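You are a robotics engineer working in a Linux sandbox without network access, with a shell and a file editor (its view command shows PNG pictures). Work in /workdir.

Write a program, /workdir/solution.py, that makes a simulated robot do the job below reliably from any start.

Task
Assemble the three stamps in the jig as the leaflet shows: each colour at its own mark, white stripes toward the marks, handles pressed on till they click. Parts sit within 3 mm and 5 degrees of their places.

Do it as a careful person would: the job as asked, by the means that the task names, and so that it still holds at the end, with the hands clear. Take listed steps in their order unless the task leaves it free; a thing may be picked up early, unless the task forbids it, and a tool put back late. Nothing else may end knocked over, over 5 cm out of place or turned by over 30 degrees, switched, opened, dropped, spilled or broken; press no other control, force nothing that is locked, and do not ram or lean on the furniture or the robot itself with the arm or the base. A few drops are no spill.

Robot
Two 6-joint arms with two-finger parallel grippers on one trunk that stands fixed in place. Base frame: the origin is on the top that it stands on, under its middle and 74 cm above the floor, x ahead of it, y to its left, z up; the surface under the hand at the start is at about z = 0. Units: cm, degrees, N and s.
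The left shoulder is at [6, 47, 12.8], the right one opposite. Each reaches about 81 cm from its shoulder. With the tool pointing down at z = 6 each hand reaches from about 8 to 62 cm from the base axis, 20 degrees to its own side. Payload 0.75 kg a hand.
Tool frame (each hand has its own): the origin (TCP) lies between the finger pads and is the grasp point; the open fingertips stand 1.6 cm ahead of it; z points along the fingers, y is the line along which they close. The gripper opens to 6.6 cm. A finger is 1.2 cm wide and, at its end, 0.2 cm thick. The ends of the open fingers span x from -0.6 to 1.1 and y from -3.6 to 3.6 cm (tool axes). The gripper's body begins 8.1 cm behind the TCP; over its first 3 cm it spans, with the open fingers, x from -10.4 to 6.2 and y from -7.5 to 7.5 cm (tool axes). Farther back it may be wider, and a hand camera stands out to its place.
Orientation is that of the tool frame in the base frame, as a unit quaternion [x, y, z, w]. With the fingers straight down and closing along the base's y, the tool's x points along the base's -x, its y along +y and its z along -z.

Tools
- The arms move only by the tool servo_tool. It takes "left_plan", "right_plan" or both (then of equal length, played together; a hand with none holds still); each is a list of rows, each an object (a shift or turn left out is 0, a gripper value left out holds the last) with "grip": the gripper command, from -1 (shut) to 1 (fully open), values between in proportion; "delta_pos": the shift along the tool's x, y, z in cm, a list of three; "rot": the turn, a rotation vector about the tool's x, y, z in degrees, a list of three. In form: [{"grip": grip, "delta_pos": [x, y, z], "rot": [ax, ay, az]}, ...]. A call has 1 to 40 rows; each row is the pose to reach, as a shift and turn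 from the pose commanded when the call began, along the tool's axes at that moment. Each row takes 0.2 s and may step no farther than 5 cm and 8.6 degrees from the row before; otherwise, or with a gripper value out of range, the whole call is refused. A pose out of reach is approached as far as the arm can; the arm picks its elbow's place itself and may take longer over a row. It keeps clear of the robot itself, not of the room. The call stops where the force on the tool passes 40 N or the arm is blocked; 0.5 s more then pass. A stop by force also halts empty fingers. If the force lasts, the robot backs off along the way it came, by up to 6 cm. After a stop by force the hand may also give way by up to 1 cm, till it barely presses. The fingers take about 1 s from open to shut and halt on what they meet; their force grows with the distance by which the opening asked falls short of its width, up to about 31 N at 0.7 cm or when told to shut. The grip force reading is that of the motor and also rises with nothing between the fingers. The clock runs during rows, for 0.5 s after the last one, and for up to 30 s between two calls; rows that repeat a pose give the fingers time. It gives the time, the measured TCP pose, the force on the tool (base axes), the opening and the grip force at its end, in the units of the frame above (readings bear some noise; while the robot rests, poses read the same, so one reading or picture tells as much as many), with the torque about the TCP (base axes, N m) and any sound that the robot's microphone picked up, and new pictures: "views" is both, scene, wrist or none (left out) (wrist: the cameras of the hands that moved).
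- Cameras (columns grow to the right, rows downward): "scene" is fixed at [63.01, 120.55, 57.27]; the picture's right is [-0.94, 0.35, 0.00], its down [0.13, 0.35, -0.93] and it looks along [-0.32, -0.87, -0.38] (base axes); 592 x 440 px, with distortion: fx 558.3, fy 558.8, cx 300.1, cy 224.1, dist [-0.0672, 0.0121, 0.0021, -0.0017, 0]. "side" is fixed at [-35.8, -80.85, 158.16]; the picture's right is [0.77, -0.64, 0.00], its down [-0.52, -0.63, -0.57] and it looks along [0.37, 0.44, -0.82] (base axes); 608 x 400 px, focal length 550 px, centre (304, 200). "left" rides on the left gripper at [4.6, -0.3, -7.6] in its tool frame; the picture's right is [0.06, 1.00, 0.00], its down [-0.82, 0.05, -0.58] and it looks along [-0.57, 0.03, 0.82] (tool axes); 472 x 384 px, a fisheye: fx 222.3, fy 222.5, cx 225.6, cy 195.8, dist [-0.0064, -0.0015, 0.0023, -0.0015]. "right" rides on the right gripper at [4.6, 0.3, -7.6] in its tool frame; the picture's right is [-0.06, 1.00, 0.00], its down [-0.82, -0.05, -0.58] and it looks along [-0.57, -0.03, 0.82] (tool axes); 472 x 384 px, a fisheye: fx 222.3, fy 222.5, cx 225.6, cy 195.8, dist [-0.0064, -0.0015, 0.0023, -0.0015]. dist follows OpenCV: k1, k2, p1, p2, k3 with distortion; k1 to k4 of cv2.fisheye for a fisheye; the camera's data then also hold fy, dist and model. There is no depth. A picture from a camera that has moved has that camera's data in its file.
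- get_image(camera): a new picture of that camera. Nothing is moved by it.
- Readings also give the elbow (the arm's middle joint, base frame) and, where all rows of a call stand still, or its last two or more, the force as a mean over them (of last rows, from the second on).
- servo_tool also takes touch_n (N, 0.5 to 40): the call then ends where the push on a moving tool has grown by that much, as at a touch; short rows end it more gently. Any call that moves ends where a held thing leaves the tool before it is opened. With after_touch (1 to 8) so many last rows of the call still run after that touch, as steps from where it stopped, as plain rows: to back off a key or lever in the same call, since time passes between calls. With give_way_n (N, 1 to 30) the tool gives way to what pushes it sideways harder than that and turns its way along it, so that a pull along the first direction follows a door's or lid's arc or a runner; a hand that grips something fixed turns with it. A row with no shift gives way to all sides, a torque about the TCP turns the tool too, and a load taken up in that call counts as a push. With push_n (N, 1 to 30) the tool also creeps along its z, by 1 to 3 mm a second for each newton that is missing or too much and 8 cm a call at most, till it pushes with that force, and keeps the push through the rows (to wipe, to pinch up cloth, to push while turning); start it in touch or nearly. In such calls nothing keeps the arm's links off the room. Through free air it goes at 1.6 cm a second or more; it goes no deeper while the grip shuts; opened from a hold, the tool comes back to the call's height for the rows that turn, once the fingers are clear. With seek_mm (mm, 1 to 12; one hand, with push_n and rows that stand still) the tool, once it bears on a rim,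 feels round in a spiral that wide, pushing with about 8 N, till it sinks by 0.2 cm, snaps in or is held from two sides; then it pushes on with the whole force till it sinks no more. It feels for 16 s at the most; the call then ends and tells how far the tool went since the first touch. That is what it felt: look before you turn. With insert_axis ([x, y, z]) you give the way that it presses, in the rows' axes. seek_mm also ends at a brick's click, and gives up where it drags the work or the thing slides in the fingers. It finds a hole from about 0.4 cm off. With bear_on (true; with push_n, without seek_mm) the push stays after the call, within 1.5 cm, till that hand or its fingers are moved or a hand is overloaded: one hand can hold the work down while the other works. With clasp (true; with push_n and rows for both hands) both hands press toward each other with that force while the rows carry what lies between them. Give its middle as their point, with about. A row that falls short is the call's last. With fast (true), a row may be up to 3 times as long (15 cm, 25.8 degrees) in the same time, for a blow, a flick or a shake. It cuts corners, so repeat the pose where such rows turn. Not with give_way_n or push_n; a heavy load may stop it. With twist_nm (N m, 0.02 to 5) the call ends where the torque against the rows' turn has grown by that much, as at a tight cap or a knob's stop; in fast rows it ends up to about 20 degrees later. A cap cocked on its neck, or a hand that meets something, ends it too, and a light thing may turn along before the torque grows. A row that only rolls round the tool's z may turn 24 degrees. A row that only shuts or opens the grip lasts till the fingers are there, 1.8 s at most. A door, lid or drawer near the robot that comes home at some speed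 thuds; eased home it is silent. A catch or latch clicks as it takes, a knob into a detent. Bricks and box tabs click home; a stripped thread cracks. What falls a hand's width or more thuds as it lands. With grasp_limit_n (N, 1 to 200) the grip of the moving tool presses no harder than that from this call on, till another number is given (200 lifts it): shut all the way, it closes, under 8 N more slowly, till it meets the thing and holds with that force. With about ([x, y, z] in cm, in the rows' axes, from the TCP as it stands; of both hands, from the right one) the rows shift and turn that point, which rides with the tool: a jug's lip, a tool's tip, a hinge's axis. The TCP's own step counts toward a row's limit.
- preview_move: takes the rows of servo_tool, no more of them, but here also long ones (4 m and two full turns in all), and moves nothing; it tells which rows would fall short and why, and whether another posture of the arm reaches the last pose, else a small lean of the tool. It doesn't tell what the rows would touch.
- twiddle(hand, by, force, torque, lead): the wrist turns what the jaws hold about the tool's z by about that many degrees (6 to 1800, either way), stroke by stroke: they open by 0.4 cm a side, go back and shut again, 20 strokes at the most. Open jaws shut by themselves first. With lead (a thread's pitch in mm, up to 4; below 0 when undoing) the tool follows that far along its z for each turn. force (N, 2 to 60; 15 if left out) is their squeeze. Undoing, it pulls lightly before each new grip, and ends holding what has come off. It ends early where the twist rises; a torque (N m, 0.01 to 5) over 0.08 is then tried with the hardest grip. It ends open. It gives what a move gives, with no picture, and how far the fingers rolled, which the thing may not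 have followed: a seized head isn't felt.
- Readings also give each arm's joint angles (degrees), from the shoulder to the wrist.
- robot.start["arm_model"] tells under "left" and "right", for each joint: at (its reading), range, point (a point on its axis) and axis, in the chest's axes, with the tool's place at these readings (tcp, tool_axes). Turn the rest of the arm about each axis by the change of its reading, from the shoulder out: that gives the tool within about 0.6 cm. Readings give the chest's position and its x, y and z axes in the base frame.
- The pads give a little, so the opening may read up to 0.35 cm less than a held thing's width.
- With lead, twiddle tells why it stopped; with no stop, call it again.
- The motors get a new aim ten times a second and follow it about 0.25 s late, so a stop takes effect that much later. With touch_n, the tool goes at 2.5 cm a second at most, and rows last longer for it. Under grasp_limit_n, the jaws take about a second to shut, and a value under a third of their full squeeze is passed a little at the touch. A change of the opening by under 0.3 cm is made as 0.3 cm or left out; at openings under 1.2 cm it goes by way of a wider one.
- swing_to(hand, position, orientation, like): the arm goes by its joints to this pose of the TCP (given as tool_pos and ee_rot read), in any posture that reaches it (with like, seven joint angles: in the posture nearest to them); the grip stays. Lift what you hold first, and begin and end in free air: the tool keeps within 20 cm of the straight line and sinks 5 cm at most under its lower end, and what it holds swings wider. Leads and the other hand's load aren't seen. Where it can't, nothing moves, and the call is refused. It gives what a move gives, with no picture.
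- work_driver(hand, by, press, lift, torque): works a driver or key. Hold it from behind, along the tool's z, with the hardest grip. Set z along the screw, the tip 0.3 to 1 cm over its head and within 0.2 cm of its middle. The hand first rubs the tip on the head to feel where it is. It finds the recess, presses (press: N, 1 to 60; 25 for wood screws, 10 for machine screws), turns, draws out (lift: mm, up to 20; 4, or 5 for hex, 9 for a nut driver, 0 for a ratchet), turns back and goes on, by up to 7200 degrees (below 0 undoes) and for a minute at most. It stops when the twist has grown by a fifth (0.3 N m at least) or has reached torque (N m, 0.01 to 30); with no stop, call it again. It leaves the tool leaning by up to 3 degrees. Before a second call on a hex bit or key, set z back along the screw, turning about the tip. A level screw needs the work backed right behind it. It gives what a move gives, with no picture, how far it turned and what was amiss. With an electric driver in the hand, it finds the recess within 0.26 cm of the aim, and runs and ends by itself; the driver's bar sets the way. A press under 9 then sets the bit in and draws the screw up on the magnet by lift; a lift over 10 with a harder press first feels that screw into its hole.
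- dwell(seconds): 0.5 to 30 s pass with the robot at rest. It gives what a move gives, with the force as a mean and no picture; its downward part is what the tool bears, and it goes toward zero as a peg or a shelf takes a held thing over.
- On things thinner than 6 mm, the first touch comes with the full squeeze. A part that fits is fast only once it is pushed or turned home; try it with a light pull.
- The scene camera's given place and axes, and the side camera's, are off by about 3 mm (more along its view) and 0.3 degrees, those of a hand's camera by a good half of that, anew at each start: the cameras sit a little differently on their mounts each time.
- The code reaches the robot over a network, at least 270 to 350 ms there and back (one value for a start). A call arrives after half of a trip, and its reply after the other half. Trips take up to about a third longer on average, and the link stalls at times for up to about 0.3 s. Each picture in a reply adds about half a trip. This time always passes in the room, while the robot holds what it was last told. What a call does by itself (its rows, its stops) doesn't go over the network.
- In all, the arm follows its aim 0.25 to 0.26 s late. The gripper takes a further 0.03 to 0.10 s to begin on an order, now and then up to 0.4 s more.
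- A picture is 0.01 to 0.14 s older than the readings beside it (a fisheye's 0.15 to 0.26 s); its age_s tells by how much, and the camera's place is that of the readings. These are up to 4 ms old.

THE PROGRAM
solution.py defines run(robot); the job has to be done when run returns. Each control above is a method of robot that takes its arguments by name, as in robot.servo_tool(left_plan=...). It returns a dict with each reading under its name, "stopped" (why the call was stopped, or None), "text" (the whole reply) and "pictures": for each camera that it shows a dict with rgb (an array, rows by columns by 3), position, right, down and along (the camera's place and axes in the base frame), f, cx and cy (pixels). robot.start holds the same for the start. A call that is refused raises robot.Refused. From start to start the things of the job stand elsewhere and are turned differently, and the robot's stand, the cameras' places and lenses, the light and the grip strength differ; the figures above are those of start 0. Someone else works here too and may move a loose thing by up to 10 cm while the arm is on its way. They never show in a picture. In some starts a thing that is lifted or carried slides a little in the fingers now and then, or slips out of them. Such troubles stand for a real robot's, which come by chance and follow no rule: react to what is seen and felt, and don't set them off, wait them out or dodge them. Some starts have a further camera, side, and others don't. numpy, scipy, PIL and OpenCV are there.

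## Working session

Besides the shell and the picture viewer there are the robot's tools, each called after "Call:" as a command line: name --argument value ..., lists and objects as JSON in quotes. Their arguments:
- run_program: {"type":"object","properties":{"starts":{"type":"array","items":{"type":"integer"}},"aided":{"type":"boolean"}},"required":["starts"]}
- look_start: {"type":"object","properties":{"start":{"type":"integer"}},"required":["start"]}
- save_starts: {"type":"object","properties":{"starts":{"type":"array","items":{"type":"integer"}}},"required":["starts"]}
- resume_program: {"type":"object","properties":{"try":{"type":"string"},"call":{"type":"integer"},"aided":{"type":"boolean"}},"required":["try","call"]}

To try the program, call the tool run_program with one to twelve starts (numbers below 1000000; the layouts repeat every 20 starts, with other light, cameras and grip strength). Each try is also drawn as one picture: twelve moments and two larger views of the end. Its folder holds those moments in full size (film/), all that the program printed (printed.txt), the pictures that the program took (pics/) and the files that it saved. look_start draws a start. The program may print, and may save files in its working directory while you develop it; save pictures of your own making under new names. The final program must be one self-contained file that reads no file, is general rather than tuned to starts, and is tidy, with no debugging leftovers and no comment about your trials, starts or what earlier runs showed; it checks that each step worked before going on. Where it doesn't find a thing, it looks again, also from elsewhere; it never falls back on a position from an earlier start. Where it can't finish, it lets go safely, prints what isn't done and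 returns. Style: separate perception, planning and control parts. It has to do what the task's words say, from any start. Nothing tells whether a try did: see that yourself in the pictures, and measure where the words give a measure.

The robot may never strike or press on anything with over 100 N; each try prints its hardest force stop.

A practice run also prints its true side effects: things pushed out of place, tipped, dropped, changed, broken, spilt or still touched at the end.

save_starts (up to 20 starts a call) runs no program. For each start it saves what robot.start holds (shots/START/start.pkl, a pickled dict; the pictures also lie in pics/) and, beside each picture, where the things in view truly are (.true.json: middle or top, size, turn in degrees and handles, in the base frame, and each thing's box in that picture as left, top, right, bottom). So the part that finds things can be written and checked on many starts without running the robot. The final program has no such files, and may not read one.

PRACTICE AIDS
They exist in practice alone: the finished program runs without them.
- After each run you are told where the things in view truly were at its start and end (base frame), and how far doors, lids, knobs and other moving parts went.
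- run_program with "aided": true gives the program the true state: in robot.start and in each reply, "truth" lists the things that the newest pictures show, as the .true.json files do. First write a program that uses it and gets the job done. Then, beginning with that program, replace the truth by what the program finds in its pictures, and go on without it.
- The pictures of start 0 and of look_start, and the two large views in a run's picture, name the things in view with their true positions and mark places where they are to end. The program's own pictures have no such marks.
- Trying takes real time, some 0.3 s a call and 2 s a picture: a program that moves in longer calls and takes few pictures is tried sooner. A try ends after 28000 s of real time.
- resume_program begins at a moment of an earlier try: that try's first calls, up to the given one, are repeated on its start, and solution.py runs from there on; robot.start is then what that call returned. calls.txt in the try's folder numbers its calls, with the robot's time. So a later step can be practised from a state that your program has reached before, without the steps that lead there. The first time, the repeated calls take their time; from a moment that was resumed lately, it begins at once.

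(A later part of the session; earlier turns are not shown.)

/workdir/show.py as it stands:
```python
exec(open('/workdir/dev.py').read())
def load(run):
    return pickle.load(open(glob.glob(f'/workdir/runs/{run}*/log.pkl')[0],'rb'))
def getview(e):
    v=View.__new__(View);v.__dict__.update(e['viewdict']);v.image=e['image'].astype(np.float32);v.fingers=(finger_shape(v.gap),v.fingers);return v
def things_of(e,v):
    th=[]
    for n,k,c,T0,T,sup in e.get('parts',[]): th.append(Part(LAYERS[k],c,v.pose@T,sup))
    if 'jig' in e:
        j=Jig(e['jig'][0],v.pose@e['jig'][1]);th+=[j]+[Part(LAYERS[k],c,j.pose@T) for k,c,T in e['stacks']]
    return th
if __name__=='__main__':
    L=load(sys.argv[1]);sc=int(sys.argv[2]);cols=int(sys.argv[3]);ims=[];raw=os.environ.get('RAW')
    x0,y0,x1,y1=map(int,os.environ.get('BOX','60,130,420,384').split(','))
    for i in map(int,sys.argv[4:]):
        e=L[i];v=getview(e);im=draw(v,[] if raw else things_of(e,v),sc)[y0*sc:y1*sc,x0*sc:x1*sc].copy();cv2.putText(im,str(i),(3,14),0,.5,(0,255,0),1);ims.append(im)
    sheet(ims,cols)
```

Call:
run_program --starts '[127,128,129,130,133,134,137,139,121,124]' --aided true

```text
start 127: the program ran to its end; ended at 1422 s after 598 calls; force stops 0; side effects: none; picture: runs/020_start127/film.png
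truly, at the start (base frame, cm): dust cover middle [19.5, 22.2, 1.4], turned 7.0 degrees; red die holder middle [31.2, 26.8, 2.7], turned -168.0 degrees; stamp housing middle [26.2, -22.8, 1.5], turned 114.0 degrees; dust cover middle [37.4, 14.8, 1.4], turned -173.0 degrees; blue die holder middle [41.9, 29.0, 2.7], turned 59.0 degrees; stamp housing middle [33.3, -33.7, 1.5], turned 177.0 degrees; dust cover middle [30.6, 20.3, 1.4], turned -97.0 degrees; green die holder middle [20.1, 17.1, 2.7], turned 176.0 degrees; stamp housing middle [46.0, -29.1, 1.5], turned 25.0 degrees; red stamp handle middle [42.8, -36.6, 1.7], turned -90.0 degrees; blue stamp handle middle [25.4, -42.1, 1.7], turned -154.0 degrees; green stamp handle middle [40.3, -44.5, 1.6], turned -55.0 degrees; stamp jig middle [34.0, -3.0, 1.0], turned -90.0 degrees; cover board middle [33.8, 26.8, 0.3], turned -91.0 degrees; stamp leaflet middle [60.6, -2.5, 13.3], turned -89.0 degrees; handle board middle [33.9, -31.6, 0.3], turned -90.0 degrees
truly, at the end (base frame, cm): dust cover middle [34.7, 5.3, 2.2], turned -90.0 degrees; red die holder middle [34.8, 5.3, 3.7], turned -90.0 degrees; stamp housing middle [34.7, -3.1, 3.8], turned -90.0 degrees; dust cover middle [34.7, -11.3, 2.2], turned -90.0 degrees; blue die holder middle [34.7, -3.1, 3.7], turned -90.0 degrees; stamp housing middle [34.7, -11.3, 3.8], turned -91.0 degrees; dust cover middle [34.7, -3.1, 2.2], turned 90.0 degrees; green die holder middle [34.8, -11.3, 3.7], turned -90.0 degrees; stamp housing middle [34.7, 5.3, 3.8], turned 90.0 degrees; red stamp handle middle [34.8, 5.3, 5.8], turned -91.0 degrees; blue stamp handle middle [34.7, -3.1, 5.8], turned -90.0 degrees; green stamp handle middle [34.8, -11.3, 5.8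], turned -90.0 degrees; cover board middle [33.8, 26.7, 0.3], turned -91.0 degrees; handle board middle [33.9, -31.6, 0.3], turned -90.0 degrees; printed yellow t-shirt middle [32.1, 51.3, 3.2], its own corners (two of the hem, then the upper outer ends) [[32.5, 43.4, 0.1], [31.7, 50.6, 0.1], [41.9, 56.2, 0.1], [24.4, 45.8, 0.1]], the middle of its top edge [34.3, 59.7, 0.5], 20% lying open; stamp jig middle [34.0, -3.0, 1.0], turned -90.0 degrees
The green stamp is done.
The blue stamp is done.
The red stamp is done.
calls 598 pics 152 cpu 125

start 128: the program ran to its end; ended at 1369 s after 607 calls; force stops 0; side effects: none; picture: runs/020_start128/film.png
truly, at the start (base frame, cm): dust cover middle [22.9, 28.3, 1.4], turned -114.0 degrees; red die holder middle [29.8, 47.2, 2.7], turned -35.0 degrees; stamp housing middle [18.2, -19.1, 1.3], turned -61.0 degrees; dust cover middle [46.1, 32.8, 1.4], turned 128.0 degrees; blue die holder middle [38.7, 30.6, 2.7], turned 162.0 degrees; stamp housing middle [42.0, -12.9, 1.5], turned 87.0 degrees; dust cover middle [50.6, 43.6, 1.2], turned 118.0 degrees; green die holder middle [18.6, 43.8, 2.4], turned 93.0 degrees; stamp housing middle [34.0, -10.1, 1.4], turned -102.0 degrees; red stamp handle middle [39.0, -35.4, 1.7], turned 163.0 degrees; blue stamp handle middle [16.4, -30.1, 1.1], turned 80.0 degrees; green stamp handle middle [36.4, -27.0, 1.7], turned 34.0 degrees; stamp jig middle [34.0, 7.0, 1.0], turned -90.0 degrees; cover board middle [35.0, 37.5, 0.3], turned -90.0 degrees; handle board middle [35.0, -23.5, 0.3], turned -90.0 degrees; printed yellow t-shirt middle [32.1, 61.3, 3.2], its own corners (two of the hem, then the upper outer ends) [[32.5, 53.4, 0.1], [31.7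, 60.6, 0.1], [41.9, 66.2, 0.1], [24.4, 55.8, 0.1]], the middle of its top edge [34.3, 69.7, 0.5], 20% lying open
truly, at the end (base frame, cm): dust cover middle [34.7, 7.1, 2.2], turned 90.0 degrees; red die holder middle [34.7, 15.3, 3.7], turned -90.0 degrees; stamp housing middle [34.7, -1.3, 3.8], turned 90.0 degrees; dust cover middle [34.7, 15.3, 2.2], turned -90.0 degrees; blue die holder middle [34.7, 7.1, 3.7], turned -90.0 degrees; stamp housing middle [34.6, 7.1, 3.8], turned -90.0 degrees; dust cover middle [34.7, -1.3, 2.2], turned -90.0 degrees; green die holder middle [34.7, -1.3, 3.7], turned -90.0 degrees; stamp housing middle [34.6, 15.4, 3.8], turned 91.0 degrees; red stamp handle middle [34.7, 15.3, 5.8], turned -90.0 degrees; blue stamp handle middle [34.7, 7.1, 5.8], turned -90.0 degrees; green stamp handle middle [34.7, -1.3, 5.8], turned -90.0 degrees; cover board middle [35.0, 37.5, 0.3], turned -90.0 degrees; handle board middle [35.0, -23.5, 0.3], turned -90.0 degrees; stamp jig middle [34.0, 7.0, 1.0], turned -90.0 degrees; printed yellow t-shirt middle [32.1, 61.3, 3.2], its own corners (two of the hem, then the upper outer ends) [[32.5, 53.4, 0.1], [31.7, 60.6, 0.1], [41.9, 66.2, 0.1], [24.4, 55.8, 0.1]], the middle of its top edge [34.3, 69.7, 0.5], 20% lying open
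The green stamp is done.
The blue stamp is done.
The red stamp is done.
calls 607 pics 158 cpu 130

start 129: the program ran to its end; ended at 1382 s after 606 calls; force stops 0; side effects: none; picture: runs/020_start129/film.png
truly, at the start (base frame, cm): dust cover middle [22.3, 22.6, 1.4], turned 2.0 degrees; red die holder middle [41.9, 31.1, 2.7], turned -74.0 degrees; stamp housing middle [19.4, -32.5, 1.4], turned -22.0 degrees; dust cover middle [32.2, 17.3, 1.4], turned 25.0 degrees; blue die holder middle [39.3, 22.7, 2.7], turned -73.0 degrees; stamp housing middle [37.7, -24.1, 1.5], turned -47.0 degrees; dust cover middle [46.6, 17.7, 1.4], turned -70.0 degrees; green die holder middle [19.2, 35.7, 2.5], turned -84.0 degrees; stamp housing middle [49.4, -28.5, 1.5], turned -124.0 degrees; red stamp handle middle [36.8, -40.3, 1.7], turned 90.0 degrees; blue stamp handle middle [29.0, -40.2, 1.7], turned -104.0 degrees; green stamp handle middle [34.8, -32.1, 1.7], turned 142.0 degrees; cover board middle [35.0, 27.5, 0.3], turned -90.0 degrees; stamp jig middle [34.0, -3.0, 1.0], turned -90.0 degrees; stamp leaflet middle [61.0, -3.0, 13.3], turned -90.0 degrees; handle board middle [35.0, -33.5, 0.3], turned -90.0 degrees
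truly, at the end (base frame, cm): dust cover middle [34.7, 5.3, 2.2], turned -90.0 degrees; red die holder middle [34.7, 5.3, 3.7], turned -90.0 degrees; stamp housing middle [34.7, -11.3, 3.8], turned -90.0 degrees; dust cover middle [34.7, -11.3, 2.2], turned 90.0 degrees; blue die holder middle [34.7, -3.1, 3.7], turned -90.0 degrees; stamp housing middle [34.7, -3.1, 3.8], turned -90.0 degrees; dust cover middle [34.7, -3.1, 2.2], turned 90.0 degrees; green die holder middle [34.7, -11.3, 3.7], turned -90.0 degrees; stamp housing middle [34.7, 5.3, 3.8], turned -90.0 degrees; red stamp handle middle [34.7, 5.3, 5.8], turned -90.0 degrees; blue stamp handle middle [34.7, -3.1, 5.8], turned -91.0 degrees; green stamp handle middle [34.7, -11.3, 5.8], turned -90.0 degrees; cover board middle [35.0, 27.5, 0.3], turned -90.0 degrees; handle board middle [35.0, -33.5, 0.3], turned -90.0 degrees; printed yellow t-shirt middle [32.1, 51.3, 3.2], its own corners (two of the hem, then the upper outer ends) [[32.5, 43.4, 0.1], [31.7, 50.6, 0.1], [41.9, 56.2, 0.1], [24.4, 45.8, 0.1]], the middle of its top edge [34.3, 59.7, 0.5], 20% lying open; stamp jig middle [34.0, -3.0, 1.0], turned -90.0 degrees
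Trouble: the housing is no longer under the hand.
The green stamp is done.
The blue stamp is done.
The red stamp is done.
calls 606 pics 157 cpu 134

start 130: the simulator could not run this start; take another

start 133: the simulator could not run this start; take another

start 134: the program ran to its end; ended at 1445 s after 637 calls; force stops 0; side effects: none; picture: runs/020_start134/film.png
truly, at the start (base frame, cm): dust cover middle [17.4, 17.7, 1.1], turned 162.0 degrees; red die holder middle [29.9, 36.5, 2.7], turned -72.0 degrees; stamp housing middle [13.0, -23.7, 0.9], turned -6.0 degrees; dust cover middle [40.1, 30.9, 1.4], turned 144.0 degrees; blue die holder middle [41.7, 20.3, 2.7], turned -24.0 degrees; stamp housing middle [29.6, -20.4, 1.4], turned -62.0 degrees; dust cover middle [50.4, 37.2, 1.2], turned -87.0 degrees; green die holder middle [24.5, 25.9, 2.7], turned 127.0 degrees; stamp housing middle [49.5, -37.8, 1.5], turned 117.0 degrees; red stamp handle middle [46.3, -47.0, 1.6], turned 137.0 degrees; blue stamp handle middle [23.4, -42.6, 1.7], turned 177.0 degrees; green stamp handle middle [39.3, -33.7, 1.7], turned 6.0 degrees; stamp jig middle [34.0, -3.0, 1.0], turned -90.0 degrees; cover board middle [34.6, 27.7, 0.3], turned -91.0 degrees; stamp leaflet middle [61.0, -3.0, 13.3], turned -90.0 degrees; handle board middle [35.0, -33.5, 0.3], turned -90.0 degrees
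truly, at the end (base frame, cm): dust cover middle [34.7, 5.3, 2.2], turned 90.0 degrees; red die holder middle [34.7, 5.3, 3.7], turned -90.0 degrees; stamp housing middle [34.6, -11.3, 3.8], turned -90.0 degrees; dust cover middle [34.7, -11.3, 2.2], turned -90.0 degrees; blue die holder middle [34.7, -3.1, 3.7], turned -90.0 degrees; stamp housing middle [34.7, -3.1, 3.8], turned -90.0 degrees; dust cover middle [34.7, -3.1, 2.2], turned 90.0 degrees; green die holder middle [34.7, -11.3, 3.7], turned -90.0 degrees; stamp housing middle [34.7, 5.3, 3.8], turned -91.0 degrees; red stamp handle middle [34.7, 5.3, 5.8], turned -90.0 degrees; blue stamp handle middle [34.7, -3.1, 5.8], turned -90.0 degrees; green stamp handle middle [34.7, -11.3, 5.8], turned -90.0 degrees; handle board middle [35.0, -33.5, 0.3], turned -90.0 degrees; cover board middle [34.6, 27.7, 0.3], turned -91.0 degrees; printed yellow t-shirt middle [32.1, 51.3, 3.2], its own corners (two of the hem, then the upper outer ends) [[32.5, 43.4, 0.1], [31.7, 50.6, 0.1], [41.9, 56.2, 0.1], [24.4, 45.8, 0.1]], the middle of its top edge [34.3, 59.7, 0.5], 20% lying open; stamp jig middle [34.0, -3.0, 1.0], turned -90.0 degrees
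Trouble: the housing does not show in its pocket.
The green stamp is done.
The blue stamp is done.
The red stamp is done.
calls 637 pics 160 cpu 130

start 137: the program ran to its end; ended at 1414 s after 628 calls; force stops 0; side effects: none; picture: runs/020_start137/film.png
truly, at the start (base frame, cm): dust cover middle [6.9, 25.4, 0.8], turned 112.0 degrees; red die holder middle [33.5, 29.2, 2.7], turned 151.0 degrees; stamp housing middle [23.6, -29.8, 1.5], turned 77.0 degrees; dust cover middle [25.6, 13.9, 1.2], turned -104.0 degrees; blue die holder middle [50.8, 26.8, 2.5], turned -74.0 degrees; stamp housing middle [38.0, -34.2, 1.5], turned -121.0 degrees; dust cover middle [51.0, 39.1, 1.2], turned -127.0 degrees; green die holder middle [25.5, 32.5, 2.7], turned -90.0 degrees; stamp housing middle [31.0, -37.9, 1.5], turned -179.0 degrees; red stamp handle middle [47.6, -38.2, 1.7], turned 170.0 degrees; blue stamp handle middle [20.3, -47.2, 1.4], turned -7.0 degrees; green stamp handle middle [32.8, -44.6, 1.7], turned 116.0 degrees; cover board middle [35.0, 27.5, 0.3], turned -90.0 degrees; stamp jig middle [34.0, -3.0, 1.0], turned -90.0 degrees; printed yellow t-shirt middle [32.1, 51.3, 3.2], its own corners (two of the hem, then the upper outer ends) [[32.5, 43.4, 0.1], [31.7, 50.6, 0.1], [41.9, 56.2, 0.1], [24.4, 45.8, 0.1]], the middle of its top edge [34.3, 59.7, 0.5], 20% lying open; stamp leaflet middle [61.4, 0.4, 13.3], turned -90.0 degrees
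truly, at the end (base frame, cm): dust cover middle [34.7, 5.3, 2.2], turned 90.0 degrees; red die holder middle [34.7, 5.3, 3.7], turned -90.0 degrees; stamp housing middle [34.7, -11.3, 3.8], turned -90.0 degrees; dust cover middle [34.7, -11.3, 2.2], turned -90.0 degrees; blue die holder middle [34.7, -3.1, 3.7], turned -90.0 degrees; stamp housing middle [34.6, -3.1, 3.8], turned 90.0 degrees; dust cover middle [34.7, -3.1, 2.2], turned -90.0 degrees; green die holder middle [34.7, -11.3, 3.7], turned -90.0 degrees; stamp housing middle [34.7, 5.3, 3.8], turned -91.0 degrees; red stamp handle middle [34.7, 5.3, 5.8], turned -90.0 degrees; blue stamp handle middle [34.7, -3.1, 5.8], turned -90.0 degrees; green stamp handle middle [34.7, -11.3, 5.8], turned -90.0 degrees; cover board middle [35.0, 27.5, 0.3], turned -90.0 degrees; handle board middle [35.0, -33.5, 0.3], turned -90.0 degrees; printed yellow t-shirt middle [32.1, 51.3, 3.2], its own corners (two of the hem, then the upper outer ends) [[32.5, 43.4, 0.1], [31.7, 50.6, 0.1], [41.9, 56.2, 0.1], [24.4, 45.8, 0.1]], the middle of its top edge [34.3, 59.7, 0.5], 20% lying open; stamp jig middle [34.0, -3.0, 1.0], turned -90.0 degrees
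Trouble: the dust cover is no longer under the hand.
Trouble: the arm fell short.
The green stamp is done.
The blue stamp is done.
The red stamp is done.
calls 628 pics 158 cpu 128

start 139: the program ran to its end; ended at 1251 s after 603 calls; force stops 0; side effects: none; picture: runs/020_start139/film.png
truly, at the start (base frame, cm): dust cover middle [20.9, 18.4, 1.4], turned -32.0 degrees; red die holder middle [38.5, 33.7, 2.7], turned 83.0 degrees; stamp housing middle [26.4, -23.6, 1.5], turned -47.0 degrees; dust cover middle [47.5, 38.8, 1.4], turned -53.0 degrees; blue die holder middle [37.4, 15.2, 2.7], turned 4.0 degrees; stamp housing middle [44.5, -24.1, 1.5], turned 106.0 degrees; dust cover middle [46.6, 24.8, 1.4], turned -172.0 degrees; green die holder middle [18.8, 34.9, 2.4], turned -78.0 degrees; stamp housing middle [38.8, -29.7, 1.5], turned -77.0 degrees; red stamp handle middle [42.0, -42.5, 1.7], turned 39.0 degrees; blue stamp handle middle [23.7, -45.6, 1.7], turned 107.0 degrees; green stamp handle middle [31.5, -37.3, 1.7], turned 89.0 degrees; cover board middle [35.0, 27.5, 0.3], turned -90.0 degrees; stamp jig middle [34.0, -3.0, 1.0], turned -90.0 degrees; stamp leaflet middle [61.0, -3.0, 13.3], turned -90.0 degrees; handle board middle [33.8, -33.8, 0.3], turned -89.0 degrees
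truly, at the end (base frame, cm): dust cover middle [34.8, 5.3, 2.2], turned -90.0 degrees; red die holder middle [34.7, 5.2, 3.8], turned -90.0 degrees; stamp housing middle [26.4, -23.6, 1.5], turned -47.0 degrees; dust cover middle [34.7, -11.3, 2.2], turned 90.0 degrees; blue die holder middle [34.7, -3.1, 3.7], turned -90.0 degrees; stamp housing middle [34.7, -3.1, 3.8], turned 89.0 degrees; dust cover middle [34.7, -3.1, 2.2], turned -90.0 degrees; green die holder middle [34.8, -11.3, 3.7], turned -90.0 degrees; stamp housing middle [34.8, -11.3, 3.8], turned -90.0 degrees; red stamp handle middle [42.0, -42.5, 1.7], turned 39.0 degrees; blue stamp handle middle [34.7, -3.1, 5.8], turned -90.0 degrees; green stamp handle middle [34.8, -11.3, 5.8], turned -90.0 degrees; handle board middle [33.8, -33.8, 0.3], turned -89.0 degrees; cover board middle [35.0, 27.5, 0.3], turned -90.0 degrees; printed yellow t-shirt middle [32.1, 51.3, 3.2], its own corners (two of the hem, then the upper outer ends) [[32.5, 43.4, 0.1], [31.7, 50.6, 0.1], [41.9, 56.2, 0.1], [24.4, 45.8, 0.1]], the middle of its top edge [34.3, 59.7, 0.5], 20% lying open; stamp jig middle [34.0, -3.0, 1.0], turned -90.0 degrees
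h.
Trouble: no housing was found within reach.
Trouble: no housing was found within reach.
Trouble: the left arm can't reach [44.8 14.4 22.7].
Trouble: the left arm can't reach [44.9 14.4 22.7].
Trouble: the left arm can't reach [44.9 14.4 22.6].
Trouble: the left arm can't reach [44.9 14.4 22.6].
Trouble: no housing was found within reach.
Trouble: the left arm can't reach [44.9 14.4 22.6].
Trouble: the left arm can't reach [44.8 14.4 22.6].
Trouble: the left arm can't reach [44.8 14.4 22.6].
Trouble: the left arm can't reach [44.8 14.5 22.6].
Trouble: no housing was found within reach.
Trouble: the left arm can't reach [44.8 14.4 22.6].
Trouble: the left arm can't reach [44.8 14.4 22.6].
Trouble: the left arm can't reach [44.8 14.4 22.6].
Trouble: the left arm can't reach [44.8 14.4 22.6].
Trouble: no housing was found within reach.
Trouble: the left arm can't reach [44.8 14.4 22.5].
Trouble: the left arm can't reach [44.8 14.4 22.5].
Trouble: the left arm can't reach [44.9 14.4 22.5].
Trouble: the left arm can't reach [44.9 14.3 22.5].
Trouble: no housing was found within reach.
Trouble: the left arm can't reach [44.9 14.4 22.5].
Trouble: the left arm can't reach [44.9 14.4 22.5].
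Trouble: the left arm can't reach [44.9 14.4 22.4].
Trouble: the left arm can't reach [44.9 14.4 22.4].
Trouble: no housing was found within reach.
Trouble: the left arm can't reach [44.8 14.4 22.4].
Trouble: the left arm can't reach [44.8 14.4 22.4].
Trouble: the left arm can't reach [44.9 14.3 22.4].
Trouble: the left arm can't reach [44.9 14.3 22.4].
Trouble: no housing was found within reach.
Trouble: the left arm can't reach [44.9 14.3 22.4].
Trouble: the left arm can't reach [44.9 14.4 22.4].
Trouble: the left arm can't reach [44.9 14.4 22.4].
Trouble: the left arm can't reach [44.9 14.4 22.4].
Trouble: no housing was found within reach.
Trouble: the left arm can't reach [44.9 14.4 22.4].
Trouble: the left arm can't reach [44.9 14.4 22.4].
Trouble: the left arm can't reach [44.9 14.4 22.4].
Trouble: the left arm can't reach [44.9 14.4 22.4].
Trouble: no housing was found within reach.
Trouble: the left arm can't reach [44.8 14.4 22.4].
Trouble: the left arm can't reach [44.8 14.4 22.4].
Trouble: the left arm can't reach [44.8 14.4 22.4].
Trouble: the left arm can't reach [44.8 14.4 22.4].
Trouble: the green handle is no longer under the hand.
The green stamp is done.
The blue stamp is done.
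The red stamp is not done, it lacks: housing, handle.
calls 603 pics 137 cpu 136

start 121: the program ran to its end; ended at 1315 s after 576 calls; force stops 0; side effects: none; picture: runs/020_start121/film.png
truly, at the start (base frame, cm): dust cover middle [13.5, 12.8, 0.8], turned -109.0 degrees; red die holder middle [43.3, 30.3, 2.7], turned 50.0 degrees; stamp housing middle [23.0, -36.9, 1.5], turned -70.0 degrees; dust cover middle [41.8, 12.0, 1.4], turned -9.0 degrees; blue die holder middle [51.5, 35.2, 2.3], turned -67.0 degrees; stamp housing middle [42.9, -44.5, 1.5], turned 86.0 degrees; dust cover middle [34.2, 9.8, 1.3], turned 9.0 degrees; green die holder middle [17.9, 20.5, 2.4], turned -158.0 degrees; stamp housing middle [35.2, -25.5, 1.4], turned -45.0 degrees; red stamp handle middle [51.1, -41.3, 1.5], turned -122.0 degrees; blue stamp handle middle [29.9, -51.7, 1.6], turned 13.0 degrees; green stamp handle middle [31.5, -40.5, 1.7], turned 28.0 degrees; cover board middle [35.0, 22.5, 0.3], turned -90.0 degrees; stamp jig middle [34.0, -8.0, 1.0], turned -90.0 degrees; stamp leaflet middle [61.0, -8.0, 13.3], turned -90.0 degrees; handle board middle [35.0, -38.5, 0.3], turned -90.0 degrees
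truly, at the end (base frame, cm): dust cover middle [34.7, 0.3, 2.2], turned 90.0 degrees; red die holder middle [34.7, 0.3, 3.7], turned -90.0 degrees; stamp housing middle [34.7, -16.3, 3.8], turned -89.0 degrees; dust cover middle [34.7, -16.3, 2.2], turned 90.0 degrees; blue die holder middle [34.8, -8.1, 3.7], turned -90.0 degrees; stamp housing middle [34.7, -8.1, 3.8], turned 90.0 degrees; dust cover middle [34.7, -8.1, 2.2], turned 90.0 degrees; green die holder middle [34.7, -16.3, 3.7], turned -90.0 degrees; stamp housing middle [34.7, 0.3, 3.8], turned -90.0 degrees; red stamp handle middle [34.7, 0.3, 5.8], turned -90.0 degrees; blue stamp handle middle [34.8, -8.1, 5.8], turned -90.0 degrees; green stamp handle middle [34.7, -16.3, 5.8], turned -90.0 degrees; cover board middle [35.0, 22.5, 0.3], turned -90.0 degrees; handle board middle [35.0, -38.5, 0.3], turned -90.0 degrees; printed yellow t-shirt middle [32.1, 46.3, 3.2], its own corners (two of the hem, then the upper outer ends) [[32.5, 38.4, 0.1], [31.7, 45.6, 0.1], [41.9, 51.2, 0.1], [24.4, 40.8, 0.1]], the middle of its top edge [34.3, 54.7, 0.5], 20% lying open; stamp jig middle [34.0, -8.0, 1.0], turned -90.0 degrees
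Trouble: the green handle is no longer under the hand.
The green stamp is done.
The blue stamp is done.
The red stamp is done.
calls 576 pics 152 cpu 128

start 124: the program ran to its end; ended at 1330 s after 590 calls; force stops 0; side effects: none; picture: runs/020_start124/film.png
truly, at the start (base frame, cm): dust cover middle [20.0, 24.7, 1.4], turned -14.0 degrees; red die holder middle [39.6, 27.8, 2.7], turned -177.0 degrees; stamp housing middle [22.2, -28.1, 1.5], turned 165.0 degrees; dust cover middle [28.4, 14.2, 1.4], turned 157.0 degrees; blue die holder middle [49.1, 30.4, 2.7], turned -119.0 degrees; stamp housing middle [34.6, -22.3, 1.5], turned -144.0 degrees; dust cover middle [29.3, 23.2, 1.4], turned 130.0 degrees; green die holder middle [23.9, 34.0, 2.7], turned 25.0 degrees; stamp housing middle [41.6, -31.0, 1.5], turned 149.0 degrees; red stamp handle middle [50.6, -40.3, 1.6], turned -104.0 degrees; blue stamp handle middle [28.6, -37.4, 1.7], turned -25.0 degrees; green stamp handle middle [43.6, -43.3, 1.7], turned 82.0 degrees; cover board middle [34.8, 24.7, 0.3], turned -90.0 degrees; stamp jig middle [34.0, -3.0, 1.0], turned -90.0 degrees; stamp leaflet middle [61.0, -3.0, 13.3], turned -90.0 degrees; handle board middle [35.0, -33.5, 0.3], turned -90.0 degrees
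truly, at the end (base frame, cm): dust cover middle [34.7, 5.3, 2.2], turned -90.0 degrees; red die holder middle [34.7, 5.3, 3.7], turned -90.0 degrees; stamp housing middle [34.8, -11.3, 3.8], turned -90.0 degrees; dust cover middle [34.7, -3.1, 2.2], turned -90.0 degrees; blue die holder middle [34.7, -3.1, 3.7], turned -90.0 degrees; stamp housing middle [34.7, -3.1, 3.8], turned -90.0 degrees; dust cover middle [34.7, -11.3, 2.2], turned -90.0 degrees; green die holder middle [34.7, -11.3, 3.7], turned -90.0 degrees; stamp housing middle [34.7, 5.3, 3.8], turned -90.0 degrees; red stamp handle middle [34.7, 5.3, 5.8], turned -90.0 degrees; blue stamp handle middle [34.7, -3.1, 5.8], turned -90.0 degrees; green stamp handle middle [34.7, -11.3, 5.8], turned -90.0 degrees; handle board middle [35.0, -33.5, 0.3], turned -90.0 degrees; cover board middle [34.8, 24.7, 0.3], turned -90.0 degrees; printed yellow t-shirt middle [32.1, 51.3, 3.2], its own corners (two of the hem, then the upper outer ends) [[32.5, 43.4, 0.1], [31.7, 50.6, 0.1], [41.9, 56.2, 0.1], [24.4, 45.8, 0.1]], the middle of its top edge [34.3, 59.7, 0.5], 20% lying open; stamp jig middle [34.0, -3.0, 1.0], turned -90.0 degrees
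Trouble: the red die holder is no longer under the hand.
The green stamp is done.
The blue stamp is done.
The red stamp is done.
calls 590 pics 150 cpu 123
```

```bash
cd /workdir; python st.py 020; grep -n "take\|TROUBLE\|loose" runs/020_start139/notes.txt | cut -c1-260 | head -40
```

```text
020_start121 {'take': 18, 'sunk': 12, 'stroke': 70, 'staged': 5} 
    c451 p124 TROUBLE the green handle is no longer under the hand [31.51 -40.28 6.88]
020_start124 {'take': 19, 'sunk': 12, 'stroke': 56, 'staged': 6} 
    c177 p47 TROUBLE the red die holder is no longer under the hand [39.97 27.49 7.69] 
    c359 slid housing [-0.02 -0.01 -0.18 -0.01  0.12] 
    c563 slid handle [-0.05  0.   -0.24 -0.01  1.14]
020_start127 {'take': 18, 'sunk': 12, 'stroke': 69, 'staged': 6}
020_start128 {'take': 18, 'sunk': 14, 'stroke': 67, 'staged': 6}
020_start129 {'take': 19, 'sunk': 13, 'stroke': 59, 'staged': 6} 
    c315 p84 TROUBLE the housing is no longer under the hand [18.72 -32.05 6.70]
020_start134 {'take': 20, 'sunk': 12, 'stroke': 59, 'staged': 7} 
    c499 p132 TROUBLE the housing does not show in its pocket [38.62 5.31 11.61] 
    c539 slid handle [-0.06  0.   -0.32 -0.04  0.96]
020_start137 {'take': 20, 'sunk': 13, 'stroke': 54, 'staged': 8} 
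    c114 p33 TROUBLE the dust cover is no longer under the hand [51.63 39.09 6.49] 
    c566 p146 TROUBLE the arm fell short [20.57 -24.62 11.87]
020_start139 {'take': 16, 'sunk': 10, 'stroke': 39, 'staged': 5} 
    c383 p108 TROUBLE no housing was found within reach [44.65 14.54 20.25] 
    c387 p108 TROUBLE no housing was found within reach [44.60 14.57 20.55] 
    c391 p108 TROUBLE no housing was found within reach [44.56 14.59 20.80] 
    c395 p108 TROUBLE no housing was found within reach [44.54 14.61 21.10] 
    c399 p108 TROUBLE no housing was found within reach [44.50 14.67 21.39] 
    c403 p108 TROUBLE no housing was found within reach [44.55 14.66 21.69] 
    c405 p108 TROUBLE the left arm can't reach [44.8 14.4 22.7] [44.56 14.65 21.70] 
    c407 p108 TROUBLE the left arm can't reach [44.9 14.4 22.7] [44.57 14.64 21.70]
('cover', 'grasp') 39 med [0.   0.   0.05 0.07 0.   0.03 0.83] sd [0.07 0.05 0.08 0.35 0.21 0.25 0.04] min 0.71
('die', 'grasp') 39 med [-0.03  0.    0.04  0.07 -0.03  0.    0.91] sd [0.08 0.07 0.09 0.38 0.17 0.24 0.02] min 0.85
('handle', 'grasp') 35 med [-0.04  0.02  0.09 -0.11 -0.05  0.01  0.82] sd [0.07 0.06 0.07 0.32 0.36 0.24 0.08] min 0.50
('housing', 'grasp') 30 med [-0.01 -0.01  0.06 -0.08 -0.01  0.02  0.82] sd [0.07 0.09 0.07 0.36 0.24 0.2  0.09] min 0.66
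('cover', 'held') 36 med [-0.35  0.   -2.33  0.    0.    0.7 ] sd [0.1  0.01 0.1  0.47 2.46 0.04] min 0.61
('die', 'held') 36 med [-0.28  0.01 -3.15 -0.01  0.06  0.87] sd [ 0.15  0.01  0.12 10.84  0.39  0.03] min 0.82
('handle', 'held') 32 med [-0.3  -0.01 -2.48  0.01  0.01  0.77] sd [0.14 0.01 0.13 8.49 0.61 0.03] min 0.72
('housing', 'held') 28 med [-0.34 -0.01 -2.3  -0.02  0.15  0.81] sd [0.09 0.01 0.13 0.25 2.84 0.05] min 0.64
('cover', 'in') 24 med [ 0.01  0.06  0.03  0.15 -0.17  0.1  12.1 ] sd [0.03 0.06 0.06 0.36 0.66 0.18 2.5 ]
('die', 'in') 24 med [-0.03  0.03 -0.01  0.15 -0.41  0.03  7.4 ] sd [0.04 0.07 0.07 0.33 0.36 0.11 2.13]
('handle', 'in') 23 med [ 0.    0.04  0.06  0.2  -0.07 -0.06  7.7 ] sd [0.03 0.07 0.05 0.51 0.42 0.14 1.89]
('housing', 'in') 23 med [-0.04  0.   -0.04  0.05 -0.32 -0.03  6.2 ] sd [0.03 0.07 0.09 0.33 0.32 0.2  1.58]
('cover', 'seat') 24 med [-0.04  0.01 -0.06 -0.2   1.06 -0.12  0.88] sd [0.03 0.02 0.05 0.44 0.82 0.16 0.03] min 0.81
('die', 'seat') 24 med [-0.01  0.03 -0.03 -0.06 -0.65 -0.07  0.9 ] sd [0.04 0.07 0.02 0.48 0.47 0.27 0.03] min 0.83
('handle', 'seat') 24 med [ 0.    0.03  0.06  0.07  1.17 -0.01  0.89] sd [0.04 0.07 0.03 0.14 0.33 0.23 0.03] min 0.84
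('housing', 'seat') 23 med [-0.08  0.   -0.09 -0.03  0.38 -0.16  0.91] sd [0.03 0.06 0.03 0.48 0.3  0.34 0.05] min 0.80
('cover', 'sunk') 24 med [-0.43  0.01  0.05] sd [0.08 0.02 0.06]
('die', 'sunk') 24 med [-0.63 -0.03  0.03] sd [0.17 0.03 0.05]
('handle', 'sunk') 27 med [-0.4  -0.01  0.01] sd [0.22 0.06 0.07]
('housing', 'sunk') 23 med [-0.55 -0.01  0.  ] sd [0.22 0.03 0.06]
1:c28 p9 loose [[dust cover [47.03 39.45 1.01] 0.78] [dust cover [46.66 25.10 1.49] 0.90] [red die holder [38.22 34.18 1.60] 0.91] [blue die holder [37.96 15.43 1.65] 0.90] [green die holder [18.73 35.61 1.39] 0.89] [dust cover [21.30 19.20 1.79] 0.81] [housin
3:c32 p10 take dust cover 2 left 0 True 0.32 o/p/s 0 0 1.50 [21.18 18.84 0.74] 1.93
31:c65 p20 take dust cover 0 left 2 False 3.42 o/p/s 0 0 1.50 [47.38 39.00 0.61] 2.49
39:c91 p24 take dust cover 0 right 2 True 0.49 o/p/s 0 0 1.50 [20.50 -0.01 -0.01] 1.41
60:c120 p33 take dust cover 1 left 0 False 3.46 o/p/s 0 0 1.50 [46.64 25.01 0.74] 1.74
68:c144 p37 take dust cover 1 right 2 True 0.49 o/p/s 0 0 1.50 [20.21 -0.05 -0.07] 2.24
89:c174 p46 take red die holder 2 left 0 True 0.35 o/p/s 0 0 1.50 [38.44 33.96 0.47] 0.46
111:c201 p55 take blue die holder 1 left 0 False 3.44 o/p/s 0 0 1.50 [37.46 15.59 0.42] 0.65
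119:c225 p59 take blue die holder 1 right 0 True 0.49 o/p/s 0 0 1.50 [20.21 -0.39 -0.34] 0.72
145:c261 p69 take green die holder 0 left 3 False 3.59 o/p/s 0 0 1.50 [18.93 35.27 0.22] 12.15
153:c286 p73 take green die holder 0 right 0 True 0.49 o/p/s 0 0 1.50 [20.29 -0.42 -0.45] 1.90
175:c311 p82 take housing 0 right 0 True 0.37 o/p/s 0 0 1.50 [38.67 -29.49 0.42] 0.60
196:c335 p91 take housing 1 right 0 True 0.45 o/p/s 0 0 1.50 [44.37 -23.90 0.50] 2.31
218:c383 p108 TROUBLE no housing was found within reach [44.65 14.54 20.25]
219:c387 p108 TROUBLE no housing was found within reach [44.60 14.57 20.55]
220:c391 p108 TROUBLE no housing was found within reach [44.56 14.59 20.80]
221:c395 p108 TROUBLE no housing was found within reach [44.54 14.61 21.10]
222:c399 p108 TROUBLE no housing was found within reach [44.50 14.67 21.39]
223:c403 p108 TROUBLE no housing was found within reach [44.55 14.66 21.69]
224:c405 p108 TROUBLE the left arm can't reach [44.8 14.4 22.7] [44.56 14.65 21.70]
225:c407 p108 TROUBLE the left arm can't reach [44.9 14.4 22.7] [44.57 14.64 21.70]
226:c409 p108 TROUBLE the left arm can't reach [44.9 14.4 22.6] [44.58 14.64 21.69]
227:c411 p108 TROUBLE the left arm can't reach [44.9 14.4 22.6] [44.59 14.63 21.68]
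228:c411 p108 TROUBLE no housing was found within reach [44.59 14.63 21.68]
229:c413 p108 TROUBLE the left arm can't reach [44.9 14.4 22.6] [44.59 14.63 21.67]
230:c415 p108 TROUBLE the left arm can't reach [44.8 14.4 22.6] [44.58 14.64 21.66]
231:c417 p108 TROUBLE the left arm can't reach [44.8 14.4 22.6] [44.58 14.64 21.65]
232:c419 p108 TROUBLE the left arm can't reach [44.8 14.5 22.6] [44.58 14.64 21.63]
233:c419 p108 TROUBLE no housing was found within reach [44.58 14.64 21.63]
234:c421 p108 TROUBLE the left arm can't reach [44.8 14.4 22.6] [44.59 14.63 21.62]
235:c423 p108 TROUBLE the left arm can't reach [44.8 14.4 22.6] [44.57 14.60 21.60]
236:c425 p108 TROUBLE the left arm can't reach [44.8 14.4 22.6] [44.57 14.60 21.59]
237:c427 p108 TROUBLE the left arm can't reach [44.8 14.4 22.6] [44.57 14.60 21.58]
238:c427 p108 TROUBLE no housing was found within reach [44.57 14.60 21.58]
239:c429 p108 TROUBLE the left arm can't reach [44.8 14.4 22.5] [44.57 14.59 21.56]
240:c431 p108 TROUBLE the left arm can't reach [44.8 14.4 22.5] [44.58 14.59 21.55]
241:c433 p108 TROUBLE the left arm can't reach [44.9 14.4 22.5] [44.61 14.60 21.53]
242:c435 p108 TROUBLE the left arm can't reach [44.9 14.3 22.5] [44.61 14.60 21.52]
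243:c435 p108 TROUBLE no housing was found within reach [44.61 14.60 21.52]
244:c437 p108 TROUBLE the left arm can't reach [44.9 14.4 22.5] [44.61 14.60 21.51]
```

```bash
cd /workdir; head -1 runs/020_start139/notes.txt; sed -n 205,220p runs/020_start139/notes.txt | cut -c1-200; grep -n -B8 -A14 "TROUBLE" runs/020_start134/notes.txt | cut -c1-220; grep -n -B8 -A8 "fell short" runs/020_start137/notes.txt | cut -c1-320
```

```text
c28 p9 loose [[dust cover [47.03 39.45 1.01] 0.78] [dust cover [46.66 25.10 1.49] 0.90] [red die holder [38.22 34.18 1.60] 0.91] [blue die holder [37.96 15.43 1.65] 0.90] [green die holder [18.73 35.61 1.39] 0.89] [dust cover [21.30 19.20 1.79] 0.81] [housing [44.57 -24.12 1.22] 0.94] [red handle [42.13 -42.39 1.75] 0.75] [housing [38.93 -29.53 1.19] 0.92] [green handle [31.72 -37.10 1.53] 0.71] [blue handle [23.77 -45.45 1.53] 0.81]] 11
c348 p95   misfit [-0.07 -0.05 0.30 -0.15 0.08 0.19]
c349 p95   misfit [0.02 -0.09 0.40 -0.04 0.09 0.19]
c350 p95   misfit [0.01 0.03 0.64 0.30 0.19 -0.39]
c351 p96       TRUTH [[blue die  [34.70 -3.10 3.80] -90.00 0] [stamp hou [34.60 -3.10 5.80] 90.00 1] [dust cove [34.80 -3.10 2.20] -90.00 0]]
c351 p96 held [-0.33 -0.01 -2.41 0.02 0.01 -0.03] 0.81
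c351 p96   misfit [0.01 0.03 0.60 0.14 0.40 -0.35]
c353 p97       TRUTH [[blue die  [34.70 -3.10 3.80] -90.00 0] [stamp hou [34.70 -3.00 5.00] 90.00 1] [dust cove [34.80 -3.10 2.20] -90.00 0]]
c353 p97 held [-0.33 -0.01 -2.41 0.02 0.01 -0.02] 0.89
c353 p97 sunk -0.23 [0.01 0.11 1.02 0.61 -0.07 -0.34] [0.10 0.10 3.00]
c355 p98       TRUTH [[blue die  [34.70 -3.00 3.70] -90.00 1] [stamp hou [34.60 -3.00 3.80] 90.00 1] [dust cove [34.70 -3.10 2.20] -90.00 1]]
c355 p98 held [-0.34 -0.01 -2.41 0.02 0.01 -0.05] 0.88
c355 p98 in [-0.03 0.10 -0.09 0.62 -0.27 -0.36] [1.30 0.30 5.10]
c359 p99 seat [-0.10 0.09 -0.12 -0.29 -0.01 -0.43] 0.76 0.81
c383 p108 TROUBLE no housing was found within reach [44.65 14.54 20.25]
c387 p108 TROUBLE no housing was found within reach [44.60 14.57 20.55]
c391 p108 TROUBLE no housing was found within reach [44.56 14.59 20.80]
295-c489 p129       TRUTH [[red stamp [21.10 -0.10 1.10] -85.00 0]]
296-c489 p129 take red handle 2 left 0 True 0.50 o/p/s 0 0 1.50 [21.11 -0.09 -0.22] 0.71
297-c492 p130       TRUTH [[red stamp [21.10 -0.10 1.10] -85.00 0]]
298-c494 p131       TRUTH [[red stamp [21.10 -0.10 1.10] -85.00 0]]
299-c495 p131 at grasp [-0.06 0.06 0.21 -0.05 -0.20 0.35] 0.79
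300-c499 p132       TRUTH [[red stamp [38.20 5.40 10.40] -92.00 1]]
301-c499 p132 held [-0.25 0.01 -2.54 0.05 0.27 -0.16] 0.77
302-c499 p132 stack housing [0.03 0.02 0.00 -0.00 0.00 -0.11] 0.00
303:c499 p132 TROUBLE the housing does not show in its pocket [38.62 5.31 11.61]
304-c503 p133       TRUTH [[red stamp [20.80 0.30 4.80] -87.00 1]]
305-c503 p133 held [-0.25 0.01 -2.54 0.06 0.27 -0.19] 0.77
306-c511 p133 set down [21.01 -0.06 -0.28] [1.40 -2.10 16.50]
307-c517 p134 seat [-0.08 -0.01 -0.08 0.44 0.08 0.14] 0.86 0.97
308-c519 p135       TRUTH [[red stamp [20.90 0.10 1.10] -87.00 0]]
309-c519 p135 take red handle 2 left 0 True 0.49 o/p/s 0 0 1.50 [20.86 0.03 -0.22] 1.34
310-c522 p136       TRUTH [[red stamp [20.90 0.10 1.10] -87.00 0]]
311-c524 p137       TRUTH [[red stamp [20.90 0.10 1.10] -87.00 0]]
312-c525 p137 at grasp [-0.03 0.07 0.13 -0.24 -0.04 -0.21] 0.81
313-c529 p138       TRUTH [[red stamp [37.20 5.30 10.20] -90.00 1]]
314-c529 p138 held [-0.30 0.01 -2.45 -0.02 0.30 -0.04] 0.75
315-c529 p138 stack housing [-0.03 0.00 -0.00 -0.00 -0.00 0.08] 0.85
316-c529 p138 stack red die holder [-0.01 0.02 -0.00 -0.00 -0.00 -0.61] 0.88
317-c531 p139       TRUTH [[dust cove [34.70 5.10 2.20] 90.00 0] [red die h [34.70 5.10 3.80] -90.00 0] [stamp hou [34.60 5.10 3.80] -90.00 0] [red stamp [34.50 5.30 7.40] -90.00 1]]
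332-c547 p143 press 5 [34.81 4.84 8.67] [-3.90 5.10 16.20] [snap]
333-c554 p144       TRUTH [[blue stam [20.30 -47.20 1.40] -7.00 13]]
334-c556 p144 TEXT every row is in reach
335-c556 p144 take blue handle 1 right 3 False 3.74 o/p/s 0 0 1.50 [20.20 -47.25 0.20] 12.26
336-c559 p145       TRUTH [[blue stam [20.30 -47.20 1.40] -7.00 13]]
337-c561 p146       TRUTH [[blue stam [20.30 -47.20 1.40] -7.00 13]]
338-c562 p146 at grasp [0.05 0.02 0.06 -0.48 0.38 -0.21] 0.88
339-c566 p146 TEXT right hand out of reach, approached as far as the arm can: row 16 (row 16: joint 6 at its end (1 is at the shoulder); short by 0.1 cm and 8.0 degrees)
340:c566 p146 TROUBLE the arm fell short [20.57 -24.62 11.87]
341-c570 p147       TRUTH [[blue stam [20.80 -0.10 5.30] -92.00 1]]
342-c570 p147 held [-0.37 -0.02 -2.44 0.46 0.29 90.03] 0.88
343-c578 p147 set down [20.99 0.10 -0.33] [0.50 0.90 14.50]
344-c583 p148       TRUTH [[blue stam [20.70 0.30 1.10] -92.00 0]]
345-c583 p148 take blue handle 1 right 0 True 0.49 o/p/s 0 0 1.50 [20.91 0.04 -0.29] 1.16
346-c586 p149       TRUTH [[blue stam [20.70 0.30 1.10] -92.00 0]]
347-c589 p150       TRUTH [[blue stam [20.70 0.30 1.10] -92.00 0]]
348-c590 p150 at grasp [-0.08 -0.12 0.17 -0.04 -0.10 0.19] 0.87
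```

```bash
cd /workdir; cat dev.py; RAW=1 BOX=0,0,472,384 python show.py 020_start139 1 4 6 7 8 9 100 101 102 103 104 105 106 107
```

```text
import glob,pickle,time,sys,os
for _f in sorted(glob.glob('/workdir/src/*.py')): exec(compile(open(_f).read(),_f,'exec'))
def note(*a): pass
np.set_printoptions(precision=2,suppress=True,linewidth=200)
def toolpose(r,h): return pose(r[h+'_tool_pos'],Rotation.from_quat(r[h+'_ee_rot']).as_matrix())
def mkview(r,h=None):
    h=h or r['hand'];return View(r['pictures'][h],toolpose(r,h),inverse(toolpose(r,h))@camera_pose(r['pictures'][h]),r[h+'_finger_gap'])
def draw(view,things,sc=3,size=None,reach=2,others=(),label=False):
    im=cv2.resize(view.image.astype(np.uint8)[:,:,::-1],None,fx=sc,fy=sc,interpolation=cv2.INTER_CUBIC)
    C=inverse(view.pose);txt=[]
    for th in things:
      T=C@th.pose
      p=probe_edges(view,th.shape,T,[view.fingers]+[(o.shape,C@o.pose) for o in list(things)+list(others) if o is not th],2,7.)
      if len(p.points):
        f,c=find_edges(view,p,reach)
        for px,a,ff,cc,sp in zip(p.pixels,p.across,f,c,p.span):
          t=a[::-1]*(1,-1)*sp*.3;q=lambda u:tuple(np.round(((u+.5)*sc-.5)*16).astype(int))
          cv2.line(im,q(px-t),q(px+t),(0,255,255) if cc>.3 and abs(ff)<1 else (255,0,255),1,cv2.LINE_AA,4)
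      if label and hasattr(th,'kind'): txt.append((view.project(T[:3,3])*sc,'%s %.2f'%(th.kind.name[:3],th.support)))
    if size:
        c=(view.project(apply(C@things[0].pose,[[0,0,1.]]))[0]*sc).astype(int);w,h=size[0]*sc//2,size[1]*sc//2
        im=cv2.copyMakeBorder(im,h,h,w,w,cv2.BORDER_CONSTANT);c=np.clip(c,0,[472*sc-1,384*sc-1]);im=im[c[1]:c[1]+2*h,c[0]:c[0]+2*w]
    im=im[::-1,::-1].copy()
    for p,t in txt: cv2.putText(im,t,(int(im.shape[1]-p[0]),int(im.shape[0]-p[1])),0,.4,(255,0,0),1)
    return im
def sheet(ims,cols,out='/workdir/v/a.png'):
    ims=list(ims)
    while len(ims)%cols: ims.append(ims[0]*0)
    cv2.imwrite(out,np.vstack([np.hstack(ims[i:i+cols]) for i in range(0,len(ims),cols)]))
def true_parts(things):
    out=[]
    for t in things:
        n=t['name'];k=COVER if 'dust' in n else DIE if 'die h' in n else HOUSING if 'housing' in n else HANDLE if 'stamp handle' in n else None
        if k is None: continue
        c=WHITE if k is COVER else DARK if k is HOUSING else {v:k for k,v in COLOURS.items()}[n.split()[0]]
        p=Part(k,c,flat(*t['centre'][:2],t['centre'][2]-k.top/2,t['yaw']+90));p.tilt=t['tilt'];out.append(p)
    return out
```

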